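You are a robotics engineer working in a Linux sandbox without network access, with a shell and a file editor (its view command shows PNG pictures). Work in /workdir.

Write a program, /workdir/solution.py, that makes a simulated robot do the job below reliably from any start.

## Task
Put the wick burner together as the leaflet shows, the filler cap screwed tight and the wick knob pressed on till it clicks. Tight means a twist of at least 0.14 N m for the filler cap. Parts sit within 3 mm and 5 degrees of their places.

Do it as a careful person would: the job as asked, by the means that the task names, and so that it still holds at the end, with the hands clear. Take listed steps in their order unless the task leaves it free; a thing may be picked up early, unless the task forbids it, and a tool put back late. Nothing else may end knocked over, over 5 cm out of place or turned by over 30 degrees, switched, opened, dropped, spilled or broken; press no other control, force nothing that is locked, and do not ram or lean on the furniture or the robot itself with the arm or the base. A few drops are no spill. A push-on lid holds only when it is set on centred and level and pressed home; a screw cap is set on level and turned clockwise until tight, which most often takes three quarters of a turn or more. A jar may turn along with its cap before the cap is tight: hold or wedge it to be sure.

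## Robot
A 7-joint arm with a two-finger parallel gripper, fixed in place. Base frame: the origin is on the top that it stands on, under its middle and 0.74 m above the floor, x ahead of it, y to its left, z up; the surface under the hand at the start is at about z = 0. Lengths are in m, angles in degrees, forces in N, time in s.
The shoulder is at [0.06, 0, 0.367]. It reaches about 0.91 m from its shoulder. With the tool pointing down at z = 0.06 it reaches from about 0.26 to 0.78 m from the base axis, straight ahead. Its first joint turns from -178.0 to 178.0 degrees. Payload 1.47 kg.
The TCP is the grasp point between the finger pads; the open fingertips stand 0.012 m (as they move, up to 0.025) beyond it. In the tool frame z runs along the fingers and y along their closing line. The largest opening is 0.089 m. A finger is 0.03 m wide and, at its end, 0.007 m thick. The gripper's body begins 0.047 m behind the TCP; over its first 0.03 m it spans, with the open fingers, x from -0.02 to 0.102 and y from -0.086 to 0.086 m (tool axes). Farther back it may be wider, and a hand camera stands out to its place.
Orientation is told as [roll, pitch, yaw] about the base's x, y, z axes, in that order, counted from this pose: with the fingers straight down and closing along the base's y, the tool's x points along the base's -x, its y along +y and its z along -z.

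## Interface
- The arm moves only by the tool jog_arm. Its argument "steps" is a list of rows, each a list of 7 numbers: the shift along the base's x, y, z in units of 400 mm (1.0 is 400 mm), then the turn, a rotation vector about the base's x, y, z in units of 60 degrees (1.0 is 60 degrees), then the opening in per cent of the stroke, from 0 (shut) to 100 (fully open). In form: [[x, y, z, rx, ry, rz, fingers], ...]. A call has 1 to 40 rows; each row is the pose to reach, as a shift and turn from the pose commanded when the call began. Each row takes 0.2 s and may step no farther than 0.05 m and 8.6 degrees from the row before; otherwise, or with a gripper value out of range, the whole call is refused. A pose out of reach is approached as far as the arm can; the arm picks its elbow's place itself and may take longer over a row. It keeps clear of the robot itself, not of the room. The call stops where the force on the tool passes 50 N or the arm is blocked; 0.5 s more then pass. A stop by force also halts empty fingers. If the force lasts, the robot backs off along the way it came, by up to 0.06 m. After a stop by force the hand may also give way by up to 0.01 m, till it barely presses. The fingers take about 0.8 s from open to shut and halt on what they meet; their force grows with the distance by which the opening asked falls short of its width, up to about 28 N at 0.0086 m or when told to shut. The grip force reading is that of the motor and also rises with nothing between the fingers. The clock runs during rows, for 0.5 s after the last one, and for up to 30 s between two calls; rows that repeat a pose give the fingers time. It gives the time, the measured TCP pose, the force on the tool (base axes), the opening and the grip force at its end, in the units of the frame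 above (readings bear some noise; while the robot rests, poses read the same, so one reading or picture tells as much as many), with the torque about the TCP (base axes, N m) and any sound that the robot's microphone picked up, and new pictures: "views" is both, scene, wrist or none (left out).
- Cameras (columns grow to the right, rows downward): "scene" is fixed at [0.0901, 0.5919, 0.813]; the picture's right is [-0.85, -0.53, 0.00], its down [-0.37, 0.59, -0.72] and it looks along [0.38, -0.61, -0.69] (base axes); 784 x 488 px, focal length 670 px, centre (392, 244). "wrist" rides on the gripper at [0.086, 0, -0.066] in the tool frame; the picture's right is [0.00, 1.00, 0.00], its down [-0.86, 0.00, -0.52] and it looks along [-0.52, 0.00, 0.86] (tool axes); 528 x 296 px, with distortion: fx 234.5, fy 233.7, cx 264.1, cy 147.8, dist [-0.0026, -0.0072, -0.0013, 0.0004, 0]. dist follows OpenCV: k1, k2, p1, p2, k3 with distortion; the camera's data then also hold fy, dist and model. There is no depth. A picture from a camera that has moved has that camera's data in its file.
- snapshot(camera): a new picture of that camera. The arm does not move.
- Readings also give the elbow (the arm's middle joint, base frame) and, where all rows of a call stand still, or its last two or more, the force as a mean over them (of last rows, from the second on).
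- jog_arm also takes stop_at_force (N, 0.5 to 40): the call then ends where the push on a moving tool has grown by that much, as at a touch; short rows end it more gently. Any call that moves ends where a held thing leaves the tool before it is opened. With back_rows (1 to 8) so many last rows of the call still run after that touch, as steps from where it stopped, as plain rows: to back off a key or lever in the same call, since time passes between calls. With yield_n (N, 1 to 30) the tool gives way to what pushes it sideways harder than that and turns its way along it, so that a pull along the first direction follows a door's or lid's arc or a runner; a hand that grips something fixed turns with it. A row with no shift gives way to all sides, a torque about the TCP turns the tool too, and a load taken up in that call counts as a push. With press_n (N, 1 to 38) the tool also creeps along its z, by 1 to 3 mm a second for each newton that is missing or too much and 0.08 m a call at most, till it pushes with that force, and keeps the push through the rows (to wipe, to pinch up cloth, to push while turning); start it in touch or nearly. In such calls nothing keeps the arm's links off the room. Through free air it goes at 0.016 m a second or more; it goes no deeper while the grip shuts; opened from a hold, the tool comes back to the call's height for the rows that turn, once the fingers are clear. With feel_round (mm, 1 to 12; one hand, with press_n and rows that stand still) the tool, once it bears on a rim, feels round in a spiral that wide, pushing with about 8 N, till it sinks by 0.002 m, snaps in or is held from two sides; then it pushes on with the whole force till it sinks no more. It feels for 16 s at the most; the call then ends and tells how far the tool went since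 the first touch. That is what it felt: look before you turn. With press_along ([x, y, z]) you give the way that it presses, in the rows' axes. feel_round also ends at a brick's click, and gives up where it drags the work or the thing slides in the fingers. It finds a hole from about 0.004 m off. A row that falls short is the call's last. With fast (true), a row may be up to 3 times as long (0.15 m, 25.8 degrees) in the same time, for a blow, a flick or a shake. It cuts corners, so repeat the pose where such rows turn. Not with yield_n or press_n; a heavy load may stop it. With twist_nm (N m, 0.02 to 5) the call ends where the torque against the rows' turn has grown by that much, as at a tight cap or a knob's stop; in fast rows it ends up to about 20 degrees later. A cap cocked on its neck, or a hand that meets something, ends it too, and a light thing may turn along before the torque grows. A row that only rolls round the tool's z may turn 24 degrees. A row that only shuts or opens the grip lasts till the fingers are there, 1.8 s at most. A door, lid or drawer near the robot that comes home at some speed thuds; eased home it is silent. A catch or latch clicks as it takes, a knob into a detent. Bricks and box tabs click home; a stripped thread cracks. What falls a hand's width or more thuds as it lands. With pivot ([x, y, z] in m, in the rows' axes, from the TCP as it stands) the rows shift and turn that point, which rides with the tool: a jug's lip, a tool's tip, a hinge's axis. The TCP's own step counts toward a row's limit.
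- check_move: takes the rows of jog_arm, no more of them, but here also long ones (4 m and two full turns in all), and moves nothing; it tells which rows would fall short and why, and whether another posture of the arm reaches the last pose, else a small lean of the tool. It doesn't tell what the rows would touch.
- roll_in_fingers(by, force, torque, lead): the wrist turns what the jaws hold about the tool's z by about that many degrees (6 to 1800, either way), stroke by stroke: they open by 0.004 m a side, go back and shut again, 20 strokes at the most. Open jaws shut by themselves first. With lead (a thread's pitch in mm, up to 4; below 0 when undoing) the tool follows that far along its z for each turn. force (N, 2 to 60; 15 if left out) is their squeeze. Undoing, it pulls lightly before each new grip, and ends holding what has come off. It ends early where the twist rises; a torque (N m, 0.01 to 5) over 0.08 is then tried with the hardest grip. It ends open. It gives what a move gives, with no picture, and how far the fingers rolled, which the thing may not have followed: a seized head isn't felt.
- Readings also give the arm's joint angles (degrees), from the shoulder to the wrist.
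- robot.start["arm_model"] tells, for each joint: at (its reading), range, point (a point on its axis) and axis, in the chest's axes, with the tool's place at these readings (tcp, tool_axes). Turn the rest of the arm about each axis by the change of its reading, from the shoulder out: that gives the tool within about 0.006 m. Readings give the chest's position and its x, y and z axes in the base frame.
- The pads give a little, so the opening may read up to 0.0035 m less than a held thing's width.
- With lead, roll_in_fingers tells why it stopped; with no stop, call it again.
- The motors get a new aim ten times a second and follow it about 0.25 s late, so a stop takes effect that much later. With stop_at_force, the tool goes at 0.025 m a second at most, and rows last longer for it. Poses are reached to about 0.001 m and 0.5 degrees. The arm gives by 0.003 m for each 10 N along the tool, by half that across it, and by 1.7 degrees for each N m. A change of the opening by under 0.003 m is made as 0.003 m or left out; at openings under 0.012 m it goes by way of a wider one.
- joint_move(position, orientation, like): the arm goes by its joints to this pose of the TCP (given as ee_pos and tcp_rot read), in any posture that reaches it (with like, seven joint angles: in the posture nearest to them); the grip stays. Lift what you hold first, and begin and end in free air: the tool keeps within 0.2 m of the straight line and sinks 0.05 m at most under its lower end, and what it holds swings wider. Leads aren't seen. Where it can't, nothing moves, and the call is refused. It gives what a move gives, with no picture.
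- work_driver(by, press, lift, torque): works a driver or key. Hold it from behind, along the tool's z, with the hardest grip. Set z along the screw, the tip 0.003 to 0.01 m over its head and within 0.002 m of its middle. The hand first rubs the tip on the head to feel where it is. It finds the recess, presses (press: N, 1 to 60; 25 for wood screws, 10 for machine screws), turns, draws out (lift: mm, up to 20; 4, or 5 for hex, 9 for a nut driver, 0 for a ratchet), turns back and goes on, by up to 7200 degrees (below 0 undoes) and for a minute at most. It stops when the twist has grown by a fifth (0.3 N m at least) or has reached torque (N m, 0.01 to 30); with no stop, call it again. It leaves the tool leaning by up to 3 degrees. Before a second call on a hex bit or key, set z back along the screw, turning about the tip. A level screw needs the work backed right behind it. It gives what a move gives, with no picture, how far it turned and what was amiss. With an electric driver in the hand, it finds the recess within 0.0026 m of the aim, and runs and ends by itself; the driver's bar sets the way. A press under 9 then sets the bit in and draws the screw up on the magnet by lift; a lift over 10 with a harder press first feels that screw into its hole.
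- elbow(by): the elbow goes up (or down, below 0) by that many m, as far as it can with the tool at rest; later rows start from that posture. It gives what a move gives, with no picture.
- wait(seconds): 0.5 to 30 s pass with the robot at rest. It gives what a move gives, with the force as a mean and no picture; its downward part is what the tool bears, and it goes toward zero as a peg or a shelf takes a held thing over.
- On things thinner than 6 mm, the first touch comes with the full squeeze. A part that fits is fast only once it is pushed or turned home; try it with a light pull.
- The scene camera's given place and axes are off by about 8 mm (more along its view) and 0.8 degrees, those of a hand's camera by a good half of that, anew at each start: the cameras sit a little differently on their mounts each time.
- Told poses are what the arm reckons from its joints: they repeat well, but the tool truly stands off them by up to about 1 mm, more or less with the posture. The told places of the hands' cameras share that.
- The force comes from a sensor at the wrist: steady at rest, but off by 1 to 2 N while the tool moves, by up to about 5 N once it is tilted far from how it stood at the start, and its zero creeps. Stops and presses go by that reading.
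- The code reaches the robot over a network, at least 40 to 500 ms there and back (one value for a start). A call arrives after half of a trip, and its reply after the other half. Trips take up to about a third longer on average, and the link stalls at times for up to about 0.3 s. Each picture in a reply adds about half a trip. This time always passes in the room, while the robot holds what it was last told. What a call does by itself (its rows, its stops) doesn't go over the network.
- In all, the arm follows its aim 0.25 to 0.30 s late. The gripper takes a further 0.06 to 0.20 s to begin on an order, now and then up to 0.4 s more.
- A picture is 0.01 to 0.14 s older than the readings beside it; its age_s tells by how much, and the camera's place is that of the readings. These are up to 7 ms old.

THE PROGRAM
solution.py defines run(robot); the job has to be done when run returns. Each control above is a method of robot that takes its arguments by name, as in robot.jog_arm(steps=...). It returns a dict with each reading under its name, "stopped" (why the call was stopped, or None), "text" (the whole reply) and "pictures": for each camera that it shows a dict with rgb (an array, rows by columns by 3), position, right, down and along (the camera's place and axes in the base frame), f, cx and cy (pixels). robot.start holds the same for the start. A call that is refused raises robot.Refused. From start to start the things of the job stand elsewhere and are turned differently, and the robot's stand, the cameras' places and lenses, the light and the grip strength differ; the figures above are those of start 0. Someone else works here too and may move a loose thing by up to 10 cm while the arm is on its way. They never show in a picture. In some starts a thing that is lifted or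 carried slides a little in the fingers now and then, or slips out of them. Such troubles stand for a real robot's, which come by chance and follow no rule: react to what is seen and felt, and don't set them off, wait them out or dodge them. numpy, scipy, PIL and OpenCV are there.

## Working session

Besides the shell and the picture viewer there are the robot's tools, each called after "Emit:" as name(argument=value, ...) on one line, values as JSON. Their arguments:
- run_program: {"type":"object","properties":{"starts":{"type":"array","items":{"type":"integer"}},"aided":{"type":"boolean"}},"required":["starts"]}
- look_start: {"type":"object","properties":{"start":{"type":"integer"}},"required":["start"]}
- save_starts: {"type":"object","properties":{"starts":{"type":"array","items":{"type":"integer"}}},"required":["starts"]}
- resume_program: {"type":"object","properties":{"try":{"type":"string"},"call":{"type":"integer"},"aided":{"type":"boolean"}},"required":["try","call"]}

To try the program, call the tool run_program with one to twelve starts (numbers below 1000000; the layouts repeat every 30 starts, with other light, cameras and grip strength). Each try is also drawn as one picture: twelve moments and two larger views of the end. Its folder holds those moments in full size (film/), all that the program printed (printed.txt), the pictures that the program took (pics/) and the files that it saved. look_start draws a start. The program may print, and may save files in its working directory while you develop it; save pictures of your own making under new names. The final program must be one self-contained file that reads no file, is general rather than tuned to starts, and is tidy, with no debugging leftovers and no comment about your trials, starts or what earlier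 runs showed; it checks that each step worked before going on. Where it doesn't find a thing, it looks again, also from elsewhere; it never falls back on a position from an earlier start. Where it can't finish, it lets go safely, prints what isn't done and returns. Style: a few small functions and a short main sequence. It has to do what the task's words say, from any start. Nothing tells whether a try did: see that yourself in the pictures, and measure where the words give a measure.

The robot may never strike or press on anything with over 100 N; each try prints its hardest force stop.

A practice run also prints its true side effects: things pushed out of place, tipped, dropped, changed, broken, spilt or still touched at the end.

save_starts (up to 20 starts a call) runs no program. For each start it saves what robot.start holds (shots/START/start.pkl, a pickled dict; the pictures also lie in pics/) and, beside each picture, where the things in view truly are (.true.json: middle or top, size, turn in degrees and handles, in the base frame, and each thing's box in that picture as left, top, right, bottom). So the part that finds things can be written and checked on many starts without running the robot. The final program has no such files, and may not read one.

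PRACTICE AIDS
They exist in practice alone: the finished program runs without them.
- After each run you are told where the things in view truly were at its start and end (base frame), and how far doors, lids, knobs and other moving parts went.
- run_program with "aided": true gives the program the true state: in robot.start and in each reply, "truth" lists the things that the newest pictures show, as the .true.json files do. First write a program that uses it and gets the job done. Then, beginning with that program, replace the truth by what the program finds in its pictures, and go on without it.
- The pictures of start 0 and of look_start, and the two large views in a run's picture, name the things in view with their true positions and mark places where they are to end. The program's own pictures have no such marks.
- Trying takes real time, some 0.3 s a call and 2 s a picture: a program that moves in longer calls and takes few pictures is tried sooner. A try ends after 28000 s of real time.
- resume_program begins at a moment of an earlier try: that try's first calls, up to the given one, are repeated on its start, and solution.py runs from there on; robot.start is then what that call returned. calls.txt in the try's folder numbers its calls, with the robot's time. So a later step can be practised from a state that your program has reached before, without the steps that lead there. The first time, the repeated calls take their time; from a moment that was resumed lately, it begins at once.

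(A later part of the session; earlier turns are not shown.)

```bash
cd /workdir && cat dev/p4_job.py
```

```text
# ---------------------------------------------------------------- the bench

SEEN = 0.27
HOVER = 0.08
REACH = 0.93
LEANS = (-34, -28, -22, -15, -8, 0, 8, 16, 24, 30, 35, 40)


def extent(shape):
    return max(apart(s.at, UP) + s.r for s in shape.solids)


class Bench:
    """What is known of the table: the things' shapes and poses, pictures of it and its hue."""

    def __init__(self):
        self.shapes = {"tank": TANK, "leaflet": LEAFLET, "wick holder": HOLDER}
        self.shapes.update((name, part.shape) for name, part in PARTS.items())
        self.parts, self.poses, self.upset, self.shots, self.hue = dict(PARTS), {}, set(), [], None

    @property
    def tank(self):
        return self.poses["tank"]

    @property
    def outward(self):
        return bearing(self.tank[:3] - SHOULDER)

    def on_tank(self, seat):
        return upright(placed(seat[:3], self.tank), self.tank[5] + seat[5])

    def solids(self, *but):
        return [s for name, pose in self.poses.items() if name not in but for s in solids_at(self.shapes[name], pose)]

    def put(self, name, pose):
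        """Notes where a thing is. The wicks that are left go with their holder."""
        self.poses[name] = pose
        for wick, hole in zip(WICKS, HOLES):
            if name == "wick holder" and wick in self.shapes:
                self.poses[wick] = upright(placed(hole, pose))

    def lose(self, name, place):
        """Notes that a part has come down at a place, whichever way up."""
        self.poses[name] = upright(place[:3] * [1, 1, 0], self.poses[name][5])
        self.upset |= {name} & set(FALLEN)

    def join(self, name, seat, distinct):
        """Makes a part one with the tank. Its edges, if distinct, help to find the tank from then on."""
        tank, shape = self.shapes["tank"], self.shapes.pop(name)
        self.shapes["tank"] = tank._replace(solids=tank.solids + solids_at(shape, seat),
                                            edges=tank.edges + [moved(edge, seat) for edge in shape.edges if distinct])
        del self.poses[name]

    def bare(self, shots, places, radius):
        """The share of a ring round each place that shows as bare table."""
        bare, shown = 0, 2
        for shot in shots:
            pixels = shot.project(places[:, None] + polar(radius, np.arange(0, 360, 20)))
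            bare += (shot.shows(pixels) & (np.linalg.norm(shot.hue(pixels) - self.hue, axis=-1) < 0.08)).sum(1)
            shown += shot.shows(pixels).sum(1)
        return bare / shown

    def seek(self, name, shots, near, span, swing=180):
        """The match and the pose of a thing that stands on the table, in pictures cleared of the other things."""
        def merit(places):
            clear = (2 * self.bare(shots, places, extent(self.shapes[name]) + 0.015)).clip(0, 1)
            filled = 1 - self.bare(shots, places, 0.025) if name == "wick holder" else 1
            return clear * filled * (apart(places, SHOULDER) < REACH)

        others = [s._replace(r=s.r + 0.002, bore=0) for s in self.solids(name, *WICKS)
                  if apart(s.at, near) < span + 0.35]
        shots, near = [shot.without(others) for shot in shots], near * [1, 1, 0, 0, 0, 1]
        if name not in self.upset:
            return find(self.shapes[name], shots, near, span, merit, swing)
        return max((find(part.shape, shots, near, span, merit) for part in (PARTS[name], FALLEN[name][0])), key=first)


# ---------------------------------------------------------------- choosing where the hand goes

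def hand_points(gap):
    return np.vstack([box_points(box, 0.006) for box in finger_boxes(gap) + BODY])


def hull_points(shape):
    return np.vstack([s.at + polar(s.r, np.arange(0, 360, 30), z) for s in shape.solids for z in (s.z0, s.z1)])


def clearance(points, solids, least=0.02):
    """The least distance from the points to the solids, taken as reaching down to the table."""
    low, high = points.min(0), points.max(0)
    for s in solids:
        if s.z1 + least > low[2] and apart(s.at, s.at.clip(low, high)) < s.r + least:
            radius = apart(points, s.at)
            gaps = np.array([np.maximum(radius - s.r, s.bore - radius if s.bore else -1), points[:, 2] - s.z1])
            least = min(least, np.linalg.norm(gaps.clip(0), axis=0).min())
    return least


def strain(tcp, axes, hover):
    """How awkward it is to come down to a hand pose. The arm sways where its shoulder and wrist are both straight."""
    twist, lean = abs(twist_of(tcp, axes)), lean_of(axes)
    if lean < 20 or axes[2, 0] < 0:
        allowed = twist < (155 if lean < 20 else 80)
    else:
        allowed = 135 < twist < 165 or twist < 80 and apart(tcp, SHOULDER) > 0.6
    if not allowed:
        return np.inf
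    shoulder, elbow, wrist = np.transpose([posture(tcp + h * way_up(axes), axes)[0] for h in np.linspace(0, hover, 4)])
    if elbow.min() < 29 or elbow.max() > 174:
        return np.inf
    sway, cramp = max(0, 25 - np.hypot(shoulder, wrist).min()), max(0, -35 - shoulder.min())
    return lean * (2 + np.sin(np.radians(twist))) + 0.03 * twist + 2 * (sway + cramp)


def room_for(hand, tcp, axes, solids):
    """How near the hand's points or the forearm come to the solids or the table."""
    points = tcp + hand @ axes.T
    forearm = clearance(posture(tcp, axes)[1], solids, 0.08) - 0.045
    return min(clearance(points, solids), forearm, 4 * points[:, 2].min())


def approach(arm, options, gap, solids, hover=0.0, drawback=lambda number: 0):
    """Takes the hand to above the best pose that it reaches: easy, roomy and not yet tried. Returns its number."""
    if abs(arm.reply["joint angles"][2]) > 45:
        arm.home(outward_of(arm.tcp, arm.axes))
    hand, ranked = hand_points(gap), []
    laden = np.vstack([hand, placed(hull_points(arm.part.shape), arm.hold)]) if arm.part else hand
    for number, (tcp, axes) in enumerate(options):
        cost = strain(tcp, axes, hover)
        room = room_for(hand, tcp, axes, solids) if cost < np.inf else 0
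        if room > 0.001 and lean_of(axes) > 20:
            room = min(room, *(room_for(laden, tcp + s * hover * way_up(axes), axes, solids) for s in (0.4, 1)))
        tries = sum(np.linalg.norm(tcp - at) < 0.08 and axes[:, 0] @ way > 0.7 for at, way in arm.tried)
        if room > 0.001:
            ranked.append((cost + 0.08 / (room + 0.001) + 10 * tries + drawback(number), number))
    for cost, number in sorted(ranked)[:150]:
        tcp, axes = options[number]
        above = tcp + hover * way_up(axes)
        if arm.reaches(arm.route(above, axes) + [(tcp - 0.005 * way_up(axes), axes)]) and arm.travel(above, axes):
            arm.tried.append((tcp, axes[:, 0]))
            note("chose #%d of %d twist %.0f lean %.0f room %.1f posture %s" % (sorted(ranked).index((cost, number)), len(ranked), twist_of(tcp, axes), np.degrees(np.arcsin(axes[2, 0])), 1e3 * room_for(hand, tcp, axes, solids), np.round(posture(tcp, axes)[0])), np.round(arm.reply["joint angles"])) #DBG
            return number
    raise Blocked("the hand cannot get there")


def grips(part, pose):
    """The hand poses that would grip a part."""
    for around in pose[5] + np.arange(0, 360, part.step):
        for heading in (around + 90, around - 90) if part.wall else (around + 90,):
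            for lean in (-34, 35) if part.wall and part.brink else LEANS:
                axes, slope = attitude(heading, lean), np.sin(np.radians(lean))
                ends = polar(part.wall, around, part.tip) + polar(part.ahead * slope, heading, 0.015 * abs(slope))
                yield pose[:3] + ends - fingertip(part.width) * axes[:, 2], axes


def leverage(part, hold):
    """How far a hand that holds a fallen part leans to the side that is to rise."""
    back = -turn(hold[3:])[2]
    return np.degrees(np.arcsin(back[1] if part.hole and part.shape.rough else apart(back, UP)))


# ---------------------------------------------------------------- finding the things

def find_tank(arm, rough):
    """Looks for the tank with the hand camera, first at its rough place and then round about."""
    for swing in (0, 30, -30, 60, -60, 90, -90):
        heading = bearing(rough - SHOULDER) + swing
        near = PLINTH.at + polar(np.clip(apart(rough, SHOULDER), 0.35, 0.6), heading)
        shot = arm.view(*facing(near, heading, 10, 0.42))
        _, drum = find(DRUM, [shot], upright(near), 0.25)
        _, tank = find(TANK, [shot], drum, 0.01)
        if match(TANK, refine(TANK, tank, [shot], LOOSE), [shot])[0] > 0.45:
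            return tank
    raise Trouble("the tank is not to be seen")


def calibrate(arm, tank):
    """Finds how the hand camera sits on its mount from views round the tank. Returns the tank's pose."""
    marks = np.vstack([TUBES + 0.08 * UP, POSTS + 0.06 * UP, POSTS + 0.15 * UP])
    outward, views = bearing(tank[:3] - SHOULDER), []

    def misfit(x):
        points = placed(marks, upright([x[0], x[1], 0], x[2]))
        return np.concatenate([(shot.project(points, x[3:]) - pixels).ravel() for shot, pixels in views]
                              + [x[3:6] / 0.003, x[6:] / 0.2])

    for heading, lean in 3 * [(0, 0), (40, 30), (110, 5), (-35, 35), (-100, -5)]:
        arm.robot.tag = "calibrate" #DBG
        shot = arm.view(*facing(tank[:3] + 0.075 * UP, outward + heading, lean, 0.26))
        _, drum = find(DRUM, [shot], tank, 0.12)
        _, seen = find(TANK, [shot], upright(drum, tank[5]), 0.01, swing=30)
        fit = refine(TANK, seen, [shot], LOOSE, (6, 4, 2.5, 1.5, 1.5))
        note("view %.2f" % match(TANK, fit, [shot])[0], fit) #DBG
        if apart(seen, tank) > 0.012:
            tank, views = seen, []
        if match(TANK, fit, [shot])[0] > 0.5:
            views.append((shot, shot.project(placed(marks, fit))))
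            x = least_squares(misfit, np.r_[tank[[0, 1, 5]], arm.mount]).x
            tank, arm.mount[:] = upright([x[0], x[1], 0], x[2]), x[3:]
        if len(views) == 5:
            note("calibrated", x, np.abs(misfit(x)[:-6]).max()) #DBG
            turned = [upright(tank, tank[5] + yaw) for yaw in (0, 120, 240)]
            return max(turned, key=lambda pose: match(TANK, pose, [shot for shot, _ in views])[0])
    raise Trouble("the tank is not to be made out")


def scan(arm, bench, swing=0):
    """Takes pictures of the whole table."""
    arm.robot.tag = "scan" #DBG
    bench.shots = []
    for out, heading, lean in ((-0.24, -75, 8), (-0.24, 75, 8), (0, 0, 20), (0.25, 0, 32), (0.2, -50, 20)):
        point = bench.tank[:3] + polar(out, bench.outward)
        bench.shots.append(arm.view(*facing(point, bench.outward + heading + swing, lean, 0.45)))


def look_at(arm, bench, name, headings=range(0, 360, 30), leans=(-15, 0, 15, 30), distance=None):
    """A picture of a thing with nothing in the way, not even what the hand holds."""
    point, solids = bench.poses[name][:3], bench.solids(name)
    aside = np.copysign(0.13, arm.hold[1]) if arm.part else 0
    views = [facing(point + polar(aside, heading - 90), heading, lean, distance or arm.high + 0.1)
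             for heading in bench.outward + np.array(headings) for lean in ((0,) if arm.part else leans)]
    clear = [(tcp, axes) for tcp, axes in views
             if not hidden(point[None] + 0.025 * UP, tcp + axes @ LENS, solids + [PLINTH], 0.02)[0]] or views
    arm.robot.tag = name + " above" #DBG
    approach(arm, clear, arm.opening, solids)
    return arm.shot()


def examine(arm, bench, name):
    """Looks at a part from all round to tell whether it stands on its foot, lies on its side or stands on its head."""
    standing, (lying, inverted), shots = PARTS[name], FALLEN[name], []
    distance = 0.12 + 2.5 * extent(lying.shape)
    for side in range(-120, 121, 60):
        with suppress(Blocked):
            shots.append(look_at(arm, bench, name, (side - 20, side, side + 20), (-19,), distance))
    shots = shots or [look_at(arm, bench, name)]
    fits = [(*find(part.shape, shots, bench.poses[name], extent(lying.shape)), part) for part in (standing, lying)]
    score, pose, part = max(fits, key=first)
    ways = [pose, upright(pose, pose[5] + 180)]
    note("examined", len(shots), [round(f[0], 2) for f in fits], [round(match(p.hole, w, shots, slack=0.0005)[0], 2) for p in (lying, inverted) if p and p.hole for w in ways]) #DBG
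    if part is lying and lying.hole:
        pose = max(ways, key=lambda way: match(lying.hole, way, shots, slack=0.0005)[0])
    elif part is standing and inverted and match(inverted.hole, pose, shots, slack=0.0005)[0] > SEEN:
        part = inverted
    report(arm, name, pose, "examined " + ("standing" if part is standing else "lying" if part is lying else "inverted")) #DBG
    if score > SEEN:
        bench.parts[name], bench.shapes[name], bench.poses[name] = part, part.shape, pose
        bench.upset.remove(name)


def locate(arm, bench, name):
    """Finds a thing where it was last seen or, failing that, anywhere on the table. Returns a picture of it."""
    swing = 45 if name in bench.poses else 180
    for attempt in range(4):
        if attempt > 1:
            scan(arm, bench, 25 * (-1) ** attempt)
        if attempt > 1 or name not in bench.poses:
            score, bench.poses[name] = bench.seek(name, bench.shots, bench.tank, 0.6, swing)
            report(arm, name, bench.poses[name], "scan %.2f" % score) #DBG
        shot = look_at(arm, bench, name)
        score, pose = bench.seek(name, [shot], bench.poses[name], 0.006, 4)
        if score < 1.5 * SEEN or swing > 45 or name in bench.upset:
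            better, elsewhere = bench.seek(name, [shot], bench.poses[name], 0.13, swing)
            if better > score + 0.03:
                score, pose = better, elsewhere
        report(arm, name, pose, "above %.2f" % score) #DBG
        if score > SEEN:
            bench.put(name, pose)
            if name in bench.upset:
                examine(arm, bench, name)
            if name not in bench.upset:
                return shot
    if swing > 45:
        del bench.poses[name]
    raise Trouble(f"the {name} is not to be seen")


def check_others(bench, shot, name):
    """Follows any other thing that the picture shows to have left its place."""
    for other, pose in list(bench.poses.items()):
        middle = pose[None, :3] + 0.005 * UP
        if other in (name, "leaflet", *WICKS) or not shot.shows(shot.project(middle[None])).all() \
                or hidden(middle, shot.camera()[0], bench.solids(other) + [PLINTH], 0.015)[0]:
            continue
        if match(bench.shapes[other], pose, [shot], slack=0.002)[0] < SEEN / 2:
            score, found = bench.seek(other, [shot], pose, 0.11, 45)
            note("check", other, "%.2f" % score, found - pose) #DBG
            if score > 1.3 * SEEN:
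                bench.put(other, found)


def survey(arm, bench):
    """Finds the tank, the leaflet and all the parts."""
    _, rough = find(DRUM, [Shot(arm.robot.start["pictures"]["scene"])], upright(polar(0.35, 0)), 0.72)
    arm.home(np.clip(bearing(rough[:3] - SHOULDER), -90, 90))
    bench.put("tank", calibrate(arm, find_tank(arm, rough[:3])))
    report(arm, "tank", bench.tank, "calibrated") #DBG
    LOG.append(("mount", arm.mount.copy())) #DBG
    scan(arm, bench)
    rings = [shot.project(bench.tank[:3] + polar(0.16, np.arange(0, 360, 3))[None]) for shot in bench.shots]
    bench.hue = np.median(np.vstack([shot.hue(ring)[shot.shows(ring)] for shot, ring in zip(bench.shots, rings)]), 0)
    score, leaflet = find(SHEET, [shot.without(bench.solids()) for shot in bench.shots], bench.tank, 0.5)
    report(arm, "leaflet", leaflet, "%.2f" % score) #DBG
    if score > SEEN / 2:
        bench.put("leaflet", leaflet)
    for name in ("wind shield", "filler cap", "pan support", "flame spreader", "wick holder", "wide sleeve",
                 "narrow sleeve", "wick knob"):
        arm.tried.clear()
        with suppress(Trouble):
            locate(arm, bench, name)
```

```bash
cd /workdir && cat dev/p5_steps.py dev/main.py dev/devlog.py; cat tmp/ed.py
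```

```text
# ---------------------------------------------------------------- the steps

def draw_near(arm, bench, name):
    """Hooks the shut fingertips into a ring that lies too far off and draws it towards the robot."""
    pose, solids = bench.poses[name], bench.solids(name)
    ways = bearing(SHOULDER - pose[:3]) + np.array([0, 15, -15, 30, -30])
    pulls = polar(apart(pose, SHOULDER) - 0.67, ways)
    pull = max(pulls, key=lambda pull: clearance(np.linspace(pose[:3], pose[:3] + pull, 5), solids, 0.11))
    gap = bearing(pull) + wrap(pose[5] + 30 - bearing(pull), 60)
    hook = pose[:3] + polar(0.045, gap, 0.008)
    options = [(hook - fingertip(0) * axes[:, 2], axes) for axes in (attitude(gap + 180, lean) for lean in LEANS)]
    arm.opening = 0
    tcp, axes = options[approach(arm, options, 0, solids, 0.04)]
    if arm.move(tcp, axes, pace=0.004, stop_at_force=4):
        arm.move(tcp + pull, axes, pace=0.004, stop_at_force=10)
    note("drawn", arm.tcp - tcp, arm.reply["force"]) #DBG
    bench.put(name, pose + upright((arm.tcp - tcp) * [1, 1, 0]))
    arm.move(arm.tcp - 0.008 * pull / np.linalg.norm(pull))
    arm.move(arm.tcp + 0.04 * UP, pace=0.008)


def pick(arm, bench, name):
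    """Grips a part and lifts it."""
    thing = "wick holder" if name in WICKS else name
    check_others(bench, locate(arm, bench, thing), thing)
    if name == "pan support" and apart(bench.poses[name], SHOULDER) > 0.73:
        draw_near(arm, bench, name)
        locate(arm, bench, name)
    part = bench.parts[name]
    options, arm.opening = list(grips(part, bench.poses[name])), part.width + 0.01
    holds = [in_hand(*grip, bench.poses[name]) for grip in options]
    hold = holds[approach(arm, options, arm.opening, bench.solids(name, thing), HOVER,
                          lambda number: 8 * max(0, 34 - leverage(part, holds[number])) if part.brink else 0)]
    arm.robot.tag = name + " look" #DBG
    score, pose = spot(part.shape, [arm.shot()], bench.poses[name], 0.008)
    report(arm, name, pose, "look %.2f" % score) #DBG
    if score < SEEN:
        raise Trouble("it is not where it was")
    bench.put(name, pose)
    tcp, axes = hand_for(hold, pose)
    arm.move(tcp + 0.035 * way_up(axes), axes)
    arm.touch(tcp, axes)
    if apart(arm.tcp, tcp) > 0.007 or arm.tcp[2] > tcp[2] + 0.004:
        raise Trouble("the fingers do not get round it")
    arm.hold = in_hand(arm.tcp, arm.axes, pose)
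    arm.hold[1] = hold[1]
    arm.set_opening(0)
    note("gap", arm.reply["finger_gap"], arm.reply["force"]) #DBG
    if abs(arm.reply["finger_gap"] - part.width) > 0.004:
        raise Trouble("the grip missed")
    arm.part = part
    arm.move(tcp + 0.03 * way_up(axes), axes, pace=0.008)
    arm.move(tcp + HOVER * way_up(axes), axes, rest=1)
    check_hold(arm, "lifted") #DBG


def neighbour(bench, name):
    """The loose part that leaves the hand the least room at a part."""
    hand, options = hand_points(PARTS[name].width + 0.01), grips(bench.parts[name], bench.poses[name])
    options = sorted((grip for grip in options if strain(*grip, HOVER) < np.inf), key=lambda grip: strain(*grip, HOVER))
    overlaps = {other: sum(room_for(hand, *grip, solids_at(bench.shapes[other], pose)) < 0.003 for grip in options[:50])
                for other, pose in bench.poses.items() if other in PARTS and other not in (name, *WICKS)}
    if not any(overlaps.values()):
        raise Trouble("it is out of reach")
    return max(overlaps, key=overlaps.get)


def carry(arm, bench, places, rise, drawback=lambda number: 0):
    """Carries the held part to above the best of some poses. Returns its number."""
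    options = [hand_for(arm.hold, pose) for pose in places]
    return approach(arm, options, arm.part.width + 0.006, bench.solids(arm.part.name), rise + HOVER, drawback)


def lower(arm, pose, rise):
    """Lowers the held part towards a pose until it bears. Returns how far above the pose it is then."""
    tcp, axes = hand_for(arm.hold, pose)
    arm.move(tcp + (rise + 0.003) * way_up(axes), axes, pace=0.004, rest=1, stop_at_force=4)
    arm.touch(tcp - 0.008 * UP, axes, pace=0.001)
    note("foot above seat %.1f" % (1e3 * (arm.carried[2] - pose[2])), arm.reply["force"]) #DBG
    return arm.carried[2] - pose[2]


def release(arm):
    arm.set_opening(arm.part.width + 0.006)
    arm.move(arm.tcp + 0.03 * way_up(arm.axes), pace=0.008)


def free_places(bench, name, shun):
    """Bare, roomy places for a part on the table, in easy reach and away from a place."""
    radius, solids = extent(bench.shapes[name]), bench.solids(name)
    grid = polar(*np.meshgrid(np.arange(0.3, 0.73, 0.03), bench.outward + np.arange(-80, 80, 2))).reshape(-1, 3)
    places, shots = SHOULDER * [1, 1, 0] + grid, [shot.without(solids) for shot in bench.shots]
    bare = np.minimum(*(bench.bare(shots, places, ring) for ring in (radius / 2, radius + 0.025)))
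    places = places[(bare > 0.75) & (apart(places, shun) > radius + 0.18)]
    rooms = np.array([clearance(place[None], solids, radius + 0.05) - radius for place in places])
    rooms[bench.bare(shots, places, radius + 0.07) < 0.8] *= 0.6
    places = places[rooms > min(0.045, 0.7 * rooms.max(initial=0.02))]
    return places[::len(places) // 60 + 1]


def tippings(arm, places):
    """Drawbacks and poses for a fallen part: tipped past its balance or else left as it is, in line with the arm."""
    part, line = arm.part, turn(arm.hold[3:])[1]
    middle = hull_points(part.shape).mean(0)
    least = np.degrees(np.arctan2(part.brink, middle[2])) + 18
    ways = [np.sign(line[0])] if part.hole and part.shape.rough else [1, -1]
    tilts = np.outer(ways, np.arange(90, least, -8)).ravel()
    for place in places:
        for yaw in range(0, 360, 20):
            for tilt in tilts:
                axes, height = turn(yaw * UP) @ turn(tilt * line), part.brink * np.sin(np.radians(abs(tilt)))
                yield 5 * (90 - abs(tilt)), np.r_[(place - axes @ middle)[:2], height, angles(axes)]
            askew = abs(wrap(yaw + 90 - bearing(place - SHOULDER)))
            yield 500 + askew + 2000 * max(0, apart(place, SHOULDER) - 0.47), upright(place, yaw)


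def set_aside(arm, bench, shun):
    """Stands the held part on the table away from a place, or else where it came from. A fallen part is turned up."""
    name, down = arm.part.name, arm.part.brink
    places = [bench.poses[name]] if name in WICKS else free_places(bench, name, SHOULDER if down else shun)
    options = [(0, upright(place, yaw)) for place in places for yaw in range(0, 360, 20)]
    options = [*(tippings(arm, places) if down else options), (2000, bench.poses[name])]
    _, pose = options[carry(arm, bench, [pose for _, pose in options], 0, lambda number: options[number][0])]
    note("aside at", pose) #DBG
    check_hold(arm, "aside") #DBG
    if not -0.012 < lower(arm, pose, 0.012) < 0.015:
        raise Trouble("it does not stand on the table")
    (bench.lose if down else bench.put)(name, pose)
    release(arm)


def fetch(arm, bench, name):
    """Gets a part freshly into a nearly upright hand, moving what is in the way."""
    for _ in range(6):
        if arm.part:
            set_aside(arm, bench, bench.poses[name])
        arm.home(bench.outward)
        try:
            pick(arm, bench, name)
            if name in WICKS or lean_of(arm.axes) < 17 and not arm.part.brink:
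                return
        except Blocked:
            pick(arm, bench, neighbour(bench, name))
    raise Trouble("there is no good grip")


def sight_tank(arm, bench, shot):
    """Takes the tank's exact pose from a picture."""
    score, tank = spot(bench.shapes["tank"], [shot], bench.tank, 0.004)
    report(arm, "tank", tank, "sighted %.2f" % score) #DBG
    if score < 0.7 * SEEN:
        raise Trouble("the tank is not where it was")
    bench.put("tank", tank)


def aim(arm, bench):
    """Looks at the tank from over a seat, and at the pan support in the hand, which may have swung in the fingers."""
    arm.robot.tag = arm.part.name + " hover" #DBG
    shot = arm.shot(whole=True)
    report(arm, arm.part.name, arm.carried, "hover by grip", hold=arm.hold.copy()) #DBG
    if arm.part.name == "pan support":
        pose = refine(arm.part.shape, arm.carried, [shot], LOOSE, (12, 8, 6, 4, 2.5, 1.5, 1.5))
        arm.hold = in_hand(arm.tcp, arm.axes, pose)
        report(arm, arm.part.name, arm.carried, "hover by sight") #DBG
    sight_tank(arm, bench, shot.without(arm.part.shape.solids, arm.carried))


def place(arm, bench, name):
    """Fetches a part, sets it on its seat and lets go."""
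    fetch(arm, bench, name)
    part, rise = arm.part, arm.part.ledge - arm.part.seat[2]
    locate(arm, bench, "tank")
    seats = [upright(part.seat, yaw) for yaw in range(0, 360, part.step)]
    seat = seats[carry(arm, bench, [bench.on_tank(seat) for seat in seats], rise + 0.01)]
    aim(arm, bench)
    pose, allowed = bench.on_tank(seat), min(rise - 0.0025, 0.012)
    tcp, axes = hand_for(arm.hold, pose)
    arm.move(tcp + max(rise + 0.02, 0.115 - seat[2]) * UP, axes, pace=0.015, rest=1)
    check_hold(arm, "close") #DBG
    if allowed < lower(arm, pose, rise) < rise + 0.003:
        arm.stay(press_n=8, press_along=[0, 0, -1], feel_round=4)
        note("after feeling %.1f" % (1e3 * (arm.carried[2] - seat[2]))) #DBG
    if not -0.005 < arm.carried[2] - seat[2] < allowed:
        check_hold(arm, "seated") #DBG
        raise Trouble("it does not meet its seat")
    bench.put(name, pose)
    release(arm)
    arm.move(arm.tcp + 0.06 * UP, rest=1)
    arm.robot.tag = name + " placed" #DBG


def stroke(arm, end):
    """Turns the gripped cap clockwise to a heading. Tells whether it is tight."""
    rest = arm.reply["ft_torque"][2]
    if arm.move(arm.tcp, attitude(end), twist_nm=0.15, press_n=4):
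        return False
    for _ in range(min(int(wrap(heading_of(arm.axes) - end - 90) + 90) // 2, 12)):
        arm.jog([(arm.tcp, turn(-2 * UP) @ arm.axes)] * 3)
        note("twist %.0f %.3f" % (heading_of(arm.axes), arm.reply["ft_torque"][2] - rest)) #DBG
        if arm.reply["ft_torque"][2] - rest > 0.2:
            return True
    return False


def screw_tight(arm, bench, name):
    """Turns the cap in strokes through the widest sector that the posts leave the hand."""
    sight_tank(arm, bench, arm.shot().without(CAP.solids, bench.poses[name]))
    tcp = placed(NECK, bench.tank) + (0.063 + fingertip(0.03)) * UP
    hand, solids = hand_points(0.037), bench.solids(name)
    free = [heading for heading in bench.outward + np.arange(-150, 151, 5)
            if clearance(tcp + hand @ attitude(heading).T, solids) > 0.005]
    end, *_, start = max(np.split(free, np.flatnonzero(np.diff(free) > 6) + 1), key=len)
    note("sector", start - bench.outward, end - bench.outward) #DBG
    arm.opening = 0.037
    arm.travel(tcp + 0.02 * UP, attitude(start))
    if not arm.touch(tcp, attitude(start)):
        raise Trouble("the fingers do not get round it")
    for turned in np.arange(0, 2000, start - end):
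        arm.set_opening(0)
        if abs(arm.reply["finger_gap"] - 0.03) > 0.004:
            raise Lost(name, tcp)
        tight = stroke(arm, end)
        arm.set_opening(0.037)
        if tight:
            note("tight after", turned) #DBG
            bench.parts[name] = PARTS[name]._replace(seat=PARTS[name].seat - THREAD * UP)
            return arm.follow([(tcp + rise * UP, arm.axes) for rise in (0.01, 0.02, 0.09)], rest=1)
        arm.move(tcp, attitude(start), rest=1)
    raise Trouble("it does not get tight")


def press_home(arm, bench, name):
    """Presses on the knob with the shut fingertips, ever harder, until it clicks."""
    sight_tank(arm, bench, arm.shot())
    top = placed(SPINDLE, bench.tank) + (0.08 + fingertip(0)) * UP
    arm.set_opening(0)
    approach(arm, [(top, attitude(heading)) for heading in range(0, 360, 10)], 0, bench.solids(name), 0.03)
    axes = attitude(heading_of(arm.axes))
    arm.move(top + 0.012 * UP, axes, pace=0.015, rest=1)
    rest = arm.reply["force"][2]
    arm.touch(top - 0.005 * UP, axes, pace=0.001)
    note("knob top %.1f" % (1e3 * (arm.tcp[2] - top[2]))) #DBG
    if arm.tcp[2] < top[2] - 0.0045:
        raise Lost(name, top)
    for _ in range(20):
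        if "snap" in arm.reply["text"] or arm.reply["force"][2] - rest > 47:
            break
        arm.jog([(arm.tcp - 0.0012 * UP, arm.axes)] * 2)
    clicked = "snap" in arm.reply["text"]
    note("pressed", clicked, arm.reply["force"], 1e3 * (arm.tcp[2] - top[2])) #DBG
    arm.follow([(top + rise * UP, axes) for rise in (0.005, 0.01, 0.08)], rest=1)
    if not clicked:
        raise Trouble("it does not click")


def inspect(arm, bench, name):
    """Checks that a part shows on its seat, if need be from higher up, and makes it one with the tank."""
    arm.robot.tag = name + " done" #DBG
    shape, seat = bench.shapes[name], upright(bench.parts[name].seat)
    for look in (arm.shot, lambda: locate(arm, bench, "tank")):
        shot = look()
        sight_tank(arm, bench, shot.without(shape.solids, bench.on_tank(seat)))
        score, seen = spot(FITTED.get(name, shape), [shot], bench.on_tank(seat), 0.004)
        report(arm, name, seen, "done %.2f off %.1f" % (score, 1e3 * apart(seen, bench.on_tank(seat)))) #DBG
        if score > 2 * SEEN and name not in FITTED:
            return bench.join(name, upright((seen - bench.tank)[:3] @ turn(bench.tank[3:])), True)
        if score > SEEN / 2:
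            return bench.join(name, seat, False)
    raise Lost(name, seen)


def back_off(arm):
    """Lets go of anything but a carried part and draws the hand back."""
    if not arm.part:
        arm.set_opening(arm.opening or min(arm.reply["finger_gap"] + 0.007, STROKE))
    if arm.tcp[2] < HIGH - 0.06:
        arm.move(arm.tcp + 0.06 * way_up(arm.axes), pace=0.008)


def fit(arm, bench, name):
    """Takes a part through its steps, backing off and trying again after any trouble."""
    steps, done = [place, *{"filler cap": [screw_tight], "wick knob": [press_home]}.get(name, []), inspect], 0
    arm.tried.clear()
    for attempt in range(8):
        try:
            if attempt:
                back_off(arm)
            if done:
                locate(arm, bench, "tank")
            for step in steps[done:]:
                step(arm, bench, name)
                done += 1
            return
        except (Trouble, arm.robot.Refused) as trouble:
            print(f"{name}: {trouble}")
            note("TROUBLE", name, trouble) #DBG
            arm.robot.tag = name + " trouble"; arm.shot(); report(arm, name, bench.poses.get(name, np.zeros(6)), "trouble") #DBG
            if isinstance(trouble, Lost):
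                bench.lose(trouble.name, trouble.place)
                done = 0
    raise Trouble(f"the {name} could not be fitted")


def withdraw(arm, bench):
    """Puts down anything that the hand still holds and takes the hand clear."""
    with suppress(Trouble, arm.robot.Refused):
        back_off(arm)
        if arm.part:
            set_aside(arm, bench, SHOULDER)
    with suppress(Trouble, arm.robot.Refused):
        if arm.part:
            arm.touch(arm.tcp - arm.tcp[2] * UP, arm.axes)
            release(arm)
        arm.home(outward_of(arm.tcp, arm.axes))


def run(robot):
    robot = Spy(robot) #DBG
    arm, bench, left = Arm(robot), Bench(), list(PARTS)
    try:
        survey(arm, bench)
        while left:
            note("=====", left[0]) #DBG
            fit(arm, bench, left[0])
            left.pop(0)
    except (Trouble, robot.Refused) as trouble:
        print(f"Not done: {', '.join(left)} ({trouble})")
    except Exception: dump(); raise #DBG
    withdraw(arm, bench)
    dump() #DBG
import pickle,time
LOG=[]; TXT=[]; SPY=[]; T0=time.process_time()
def note(*a): TXT.append(('#%d t%.0f '%(SPY[0].n,SPY[0].last['time_s']) if SPY else '')+' '.join(str(x) for x in a))
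def things(rep):
    D={}
    for t in rep.get('truth') or []: D.setdefault(t['name'],[]).append(t)
    return D
class Spy:
    def __init__(s,robot): s._r=robot; s.start=robot.start; s.Refused=robot.Refused; s.last=s.seen=robot.start; s.tag=''; s.n=0; s.verbose=False; SPY[:]=[s]; LOG[:]=[('start',robot.start)]; TXT[:]=[]; s.known=things(robot.start); s.calls=[]
    def __getattr__(s,name):
        f=getattr(s._r,name)
        def g(**kw):
            s.n+=1; rep=f(**kw)
            if name=='snapshot':
                s.seen=rep; s.known.update(things(rep))
                LOG.append((s.tag,dict(s.last,pictures=rep['pictures'],truth=rep.get('truth'),call=s.n)))
            elif name!='check_move':
                s.last=rep
                extra=[l for l in rep['text'].split('\n') if l.split(':')[0] not in ('time_s','ee_pos','tcp_rot','force','ft_torque','finger_gap','grip_force','joint angles','elbow','chest position','chest axes','mean force','stops so far',"joints allow a turn about the tool's z of")]
                line='#%d %s t=%.0f %s %s F %s T %s gap %s %s J %s %s %s'%(s.n,name[:4],rep['time_s'],rep['ee_pos'],rep['tcp_rot'],rep['force'],rep['ft_torque'],rep['finger_gap'],rep['grip_force'],rep['joint angles'],{k:v for k,v in kw.items() if k!='steps'} or '',extra or '')
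                s.calls.append(line)
                if extra: note('   !',extra)
            return rep
        return g
def dump():
    note('cpu %.0f'%(time.process_time()-T0))
    pickle.dump(LOG,open('log.pkl','wb')); open('notes.txt','w').write('\n'.join(TXT)+'\n'); open('moves.txt','w').write('\n'.join(SPY[0].calls)+'\n')

np.set_printoptions(suppress=True,linewidth=200,precision=4)
TRUE={'tank':'stove tank','narrow sleeve':'narrow burner sleeve','wide sleeve':'wide burner sleeve',**{f'wick {k}':'stove wick' for k in range(1,7)}}
def report(arm,name,pose,what,**more):
    ts=arm.robot.known.get(TRUE.get(name,name))
    LOG[-1][1].setdefault('est',[]).append((name,what,np.array(pose),more)) if isinstance(LOG[-1][1],dict) else 0
    if not ts: return note(name,what,pose)
    t=min(ts,key=lambda t:np.linalg.norm(np.array(t['centre'])-pose[:3]))
    note(name,what,pose[:3].round(3),'true-est',((np.r_[t['centre'][:2],t['foot_top_z'][0]]-pose[:3])*1e3).round(1),'tilt',t['tilt'],'yaw',t['yaw'],pose[3:].round(1),'' if TRUE.get(name,name) in things(arm.robot.seen) else '(old)')
def check_hold(arm, what):
    if not arm.robot.known: return
    arm.robot.tag = arm.part.name + " " + what
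    arm.shot(); report(arm, arm.part.name, arm.carried, what + " by grip", hold=arm.hold.copy())


def edit(p,*pairs):
    p='/workdir/dev/'+p+'.py'; s=open(p).read()
    for a,b in zip(pairs[::2],pairs[1::2]):
        assert s.count(a)==1,(p,a,s.count(a))
        s=s.replace(a,b)
    open(p,'w').write(s)
def redo(p,a,b,new):
    """replace from marker a up to marker b (None: end)"""
    p='/workdir/dev/'+p+'.py'; s=open(p).read(); i=s.index(a); j=s.index(b,i+1) if b else len(s)
    open(p,'w').write(s[:i]+new+s[j:])
```

```bash
cd /workdir && cat tmp/ex0.py tmp/ex1.py; cat tmp/sv.py; cat dev/e13.py; ls runs; cat tmp/nv.sh tmp/mv.sh
```

```text
# collect examine episodes
import sys,glob,pickle; sys.path.insert(0,'/workdir/tmp')
from sv import *
E=[]
for d in sorted(glob.glob('/workdir/runs/02[789]_*')+glob.glob('/workdir/runs/03*_*')):
    run=d.split('/')[-1]
    try: L=load(run)
    except Exception: continue
    m=[r for t,r in L if t=='mount'][0]; P=[(t,r) for t,r in L if isinstance(r,dict) and 'call' in r]
    for i,(t,r) in enumerate(P):
        for n,w,p,_ in r.get('est',[]):
            if w.startswith('examined'):
                j=i
                while not any(e[1].startswith('above') for e in P[j][1].get('est',[])): j-=1
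                R=[r for _,r in P[j:i+1]]; tn=TRUE.get(n,n); T=[things(r)[tn][0] for r in R if tn in things(r)]
                K={}
                for _,q in P[:i+1]: K.update(things(q))
                near=[e[2] for e in R[0]['est'] if e[1].startswith('above')][0]
                tank=[e[2] for _,q in P for e in q.get('est',[]) if e[1]=='calibrated'][0]
                E.append((run,r['call'],n,R,m,T[-1] if T else None,near,K,tank))
pickle.dump(E,open('/workdir/tmp/ex.pkl','wb')); print(len(E))
import sys,glob,pickle; sys.path.insert(0,'/workdir/tmp')
from sv import *
E=pickle.load(open('/workdir/tmp/ex.pkl','rb'))
def shots_for(e):
    run,call,n,R,m,T,near,K,tank=e; sol=solids_at(TANK,tank)
    for o in PARTS:
        tn=TRUE.get(o,o)
        if o!=n and o not in WICKS and tn in K and K[tn][0]['foot_top_z'][0]<.01 and K[tn][0]['tilt']<10: sol+=solids_at(PARTS[o].shape,upright([*K[tn][0]['centre'][:2],0]))
    sol=[s._replace(r=s.r+.002,bore=0) for s in sol if apart(s.at,near)<.3]
    return [shot_of(r,m).without(sol) for r in R]
if __name__=='__main__':
  for e in E:
    run,call,n,R,m,T,near,K,tank=e
    if n!=sys.argv[1]: continue
    S=shots_for(e); st,(ly,inv)=PARTS[n],FALLEN[n]; L=ly.shape._replace(period=360)
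    a,pa=find(st.shape,S[1:] or S,near,.016); b,pb=find(L,S[1:] or S,near,.016)
    one=lambda sh,p:[spot(sh,[s],p,.002)[0] for s in S]
    oa,ob,oc=one(st.shape,pa),one(L,pb),one(L,upright(pb,pb[5]+180))
    print(run[:3],run[9:],call,'tilt',T and T['tilt'],len(S)-1,'| joint %.2f %.2f'%(a,b),'| each %.2f %.2f %.2f'%(np.mean(oa[1:]),np.mean(ob[1:]),np.mean(oc[1:])),'top %.2f %.2f'%(oa[0],ob[0]),'| yaw %.0f'%wrap(pb[5]),'hole',*['%.2f'%match(h,p,S[1:],slack=.0005)[0] for h,p in((ly.hole,pb),(ly.hole,upright(pb,pb[5]+180)),(inv.hole,pa))])
# offline: true vs best false score of every part in the saved scans
import sys,glob,re; sys.path.insert(0,'/workdir/tmp')
from lg import *
exec(open('/workdir/solution.py').read())
def shot_of(r,mount):
    axes=Rotation.from_euler("xyz", r["tcp_rot"], degrees=True).as_matrix() @ np.diag([-1, 1, -1])
    return Shot(r['pictures']['wrist'],mount,[np.array(r['ee_pos'])+box_points(b,1)@axes.T for b in finger_boxes(r['finger_gap'])])
def bench_of(run):
    L=load(run); mount=[r for t,r in L if t=='mount'][0]; b=Bench()
    est=[e for t,r in L if isinstance(r,dict) for e in r.get('est',[])]
    b.put('tank',[e[2] for e in est if e[1]=='calibrated'][0])
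    b.shots=[shot_of(r,mount) for t,r in L if t=='scan'][:5]
    rings=[s.project(b.tank[:3]+polar(0.16,np.arange(0,360,3))[None]) for s in b.shots]
    b.hue=np.median(np.vstack([s.hue(r)[s.shows(r)] for s,r in zip(b.shots,rings)]),0)
    b.put('leaflet',[e[2] for e in est if e[0]=='leaflet'][0])
    T={}
    for t,r in L[:14]:
        if isinstance(r,dict): T.update(things(r))
    return b,T,L,mount
def what(T,q):
    d,n=min((apart(t['centre'],q),n) for n in T for t in T[n])
    return '('+(n[:9] if d<.05 else '%.2f,%.2f'%tuple(q[:2]))+')'
if __name__=='__main__':
  for d in sorted(glob.glob('/workdir/runs/02[56]_*'))[int(sys.argv[1])::2]:
    run=d.split('/')[-1]; b,T,L,m=bench_of(run); out=[]
    for name in ("wind shield","filler cap","pan support","flame spreader","wick holder","wide sleeve","narrow sleeve","wick knob"):
        c=np.array(T[TRUE.get(name,name)][0]['centre'])
        s,p=b.seek(name,b.shots,upright(c),0.02)
        b.shapes['x']=Shape([Solid(extent(b.shapes[name])+.004,0,max(z.z1 for z in b.shapes[name].solids)+.003)],[]); b.poses['x']=p
        f,q=b.seek(name,b.shots,b.tank,0.55); del b.poses['x']
        b.put(name,p); out.append('%s %.2f/%.2f%s'%(name.split()[name.startswith(('wi','pan','f')) and name!='wide sleeve'][:4],s,f,what(T,q) if f>.7*s else ''))
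    print(run,' '.join(out),flush=True)
def safely(arm, bench, name, job):
    for k in range(3):
        try:
            if k: back_off(arm)
            return job()
        except Trouble as t:
            note("TROUBLE", name, t); print(name, t)
            if isinstance(t, Lost): bench.lose(t.name, t.place)


def knock(arm, bench, name, twice):
    fetch(arm, bench, name); set_aside(arm, bench, SHOULDER); arm.home(bench.outward)
    bench.parts[name] = PARTS[name]._replace(brink=PARTS[name].shape.solids[0].r)
    pick(arm, bench, name); note("tip 1 from", arm.axes[:, 2]); set_aside(arm, bench, SHOULDER); note("top towards", bearing(turn(arm.carried[3:])[:, 2]))
    if twice:
        arm.home(bench.outward); locate(arm, bench, name)
        if bench.parts[name].shape.rough:
            bench.poses[name][5] += 180
            pick(arm, bench, name); set_aside(arm, bench, SHOULDER)


def run(robot):
    robot = Spy(robot)
    arm, bench = Arm(robot), Bench()
    try:
        survey(arm, bench)
        for name in ("filler cap", "wick knob"):
            note("===== knock", name); arm.tried.clear()
            safely(arm, bench, name, lambda: knock(arm, bench, name, True))
            note("===== right", name); arm.tried.clear()
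            safely(arm, bench, name, lambda: (fetch(arm, bench, name), set_aside(arm, bench, SHOULDER), locate(arm, bench, name)))
            if arm.part or robot.last["time_s"] > 1500: break
    finally:
        dump()
002_start1
004_start0
005_start0
006_start0
007_start17
008_start0
008_start17
009_start0
010_start0
011_start0
012_start0
013_start0
014_start0
015_start0
016_start0
017_start0
018_start31
018_start33
018_start36
018_start37
018_start39
018_start42
018_start43
018_start48
018_start52
018_start54
018_start57
018_start58
019_start31
020_start31
020_start32
021_start15
021_start17
021_start20
021_start32
021_start7
021_start9
022_start9
023_start20
023_start32
023_start9
024_start9
025_start61
025_start62
025_start67
025_start69
025_start70
025_start75
025_start76
025_start77
025_start78
025_start82
025_start87
025_start89
026_start101
026_start102
026_start103
026_start104
026_start75
026_start82
026_start90
026_start93
026_start94
026_start95
026_start96
026_start98
027_start1
027_start15
027_start7
028_start0
028_start17
028_start20
028_start32
029_start0
029_start15
029_start31
029_start33
030_start120
030_start121
030_start122
030_start123
030_start124
030_start125
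030_start126
030_start127
030_start128
030_start129
030_start130
030_start131
#!/bin/sh
# nv.sh run [from-pattern] : compact notes
sed -n "/${2:-.}/,\$p" runs/$1/notes.txt | grep -v "   ? \|changed by as much\|lifted by\|! \['stops so far[^']*'\]\| gap \|aside by" | sed 's/np.float64//g; s/ t[0-9]* / /; s/  */ /g; s/posture \[[^]]*\]//; s/true-est//' | cut -c1-${3:-130}
#!/bin/sh
# mv.sh run from to
awk -v a=$2 -v b=$3 '{n=substr($1,2)+0; if(n>=a&&n<=b) print}' runs/$1/moves.txt | sed "s/stops so far[^']*//; s/the commanded pose.*//; s/the force on the tool//; s/, /,/g; s/ T \[[^]]*\]//; s/jog_ t=[0-9]* //" | cut -c1-${4:-200}
```

View /workdir/start0/pics/000_scene.png

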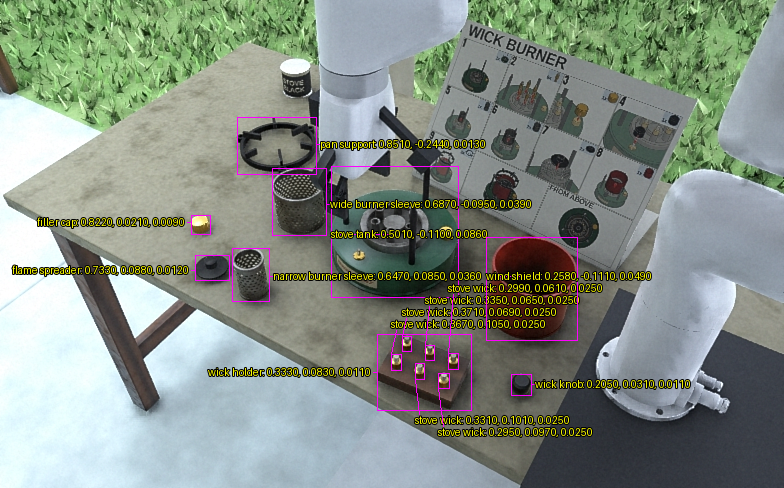

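```bash
cd /workdir && grep -h -B1 "TROUBLE.*slipped" runs/030_*/notes.txt | cut -c1-220 | head -30; for r in runs/030_*; do for n in $(grep "TROUBLE.*slipped" $r/notes.txt | sed 's/#\([0-9]*\).*/\1/'); do grep "^#$n " $r/moves.txt | cut -c1-140; done; done; grep -h " gap " runs/030_*/notes.txt | awk '{print $4}' | sort -n | uniq -c | tr '\n' ';' | sed 's/  */ /g'
```

```text
#463 t917    ! ['heard: thud', 'stopped in row 5: the held thing left the tool; the commanded pose is now the measured one']
#463 t917 TROUBLE wick knob the wick knob has slipped away
--
#634 t1188 knob top -4.6
#634 t1188 TROUBLE wick knob the wick knob has slipped away
--
#713 t1415    ! ['heard: thud', 'stopped in row 12: the held thing left the tool; the commanded pose is now the measured one']
#713 t1415 TROUBLE flame spreader the flame spreader has slipped away
--
#730 t1444    ! ['heard: thud', 'stopped in row 4: the held thing left the tool; the commanded pose is now the measured one']
#730 t1444 TROUBLE flame spreader the flame spreader has slipped away
--
#480 t912    ! ['stopped in row 3: the held thing left the tool; the commanded pose is now the measured one']
#480 t912 TROUBLE narrow sleeve the narrow sleeve has slipped away
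--
#405 t849    ! ['heard: thud', 'stopped in row 9: the held thing left the tool; the commanded pose is now the measured one']
#405 t849 TROUBLE wick knob the wick knob has slipped away
#463 jog_ t=917 [0.501, -0.1709, 0.3287] [0.2, 0.1, 168.6] F [0.2, 1.5, -1.4] T [-0.22, 0.05, 0.01] gap 0.0 23.0 J [-8.0, 0.6, -13.1, 116.0,
#634 jog_ t=1188 [0.4919, 0.0184, 0.0997] [-0.1, 0.1, 179.7] F [0.0, 1.4, -1.2] T [-0.21, 0.06, 0.01] gap 0.0 21.5 J [-19.8, 20.4, 20.5, 136
#713 jog_ t=1415 [0.3571, -0.5328, 0.3423] [-0.1, -0.1, 112.3] F [0.9, -0.5, 0.6] T [0.05, 0.11, 0.01] gap 0.0 22.9 J [-61.4, 27.9, 0.7, 76.
#730 jog_ t=1444 [0.4687, -0.4988, 0.2261] [0.1, -0.3, 174.9] F [1.1, -0.6, -0.1] T [0.08, 0.14, 0.0] gap 0.0 22.4 J [-57.3, 40.4, 9.7, 76.7
#480 jog_ t=912 [0.682, -0.3587, 0.1553] [0.0, 0.2, 99.8] F [-0.3, 0.0, 0.3] T [0.0, -0.06, 0.0] gap 0.028 1.9 J [-27.8, 68.0, -5.9, 39.1, 5
#405 jog_ t=849 [0.5983, -0.2157, 0.1336] [0.0, -27.9, 160.1] F [0.3, -0.1, 0.6] T [0.0, 0.01, 0.01] gap 0.0 22.5 J [-16.8, 62.8, -9.9, 51.6
 4 0.0; 1 0.0043; 1 0.0044; 1 0.0047; 6 0.0048; 4 0.0049; 1 0.0052; 1 0.0053; 1 0.0055; 6 0.0056; 1 0.0057; 4 0.0131; 13 0.0132; 1 0.0133; 9 0.0135; 24 0.0136; 19 0.0137; 2 0.014; 2 0.0196; 1 0.0198; 7 0.02; 1 0.0201; 3 0.0255; 11 0.0256; 4 0.0258; 4 0.0259; 9 0.026; 1 0.0264; 1 0.0267; 2 0.0289; 1 0.0295; 1 0.0296; 1 0.0297; 4 0.03; 3 0.0304; 2 0.0307; 6 0.0308; 1 0.0468; 1 0.0471; 1 0.0475; 1 0.0479; 3 0.048; 1 0.0481; 3 0.0484;
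```

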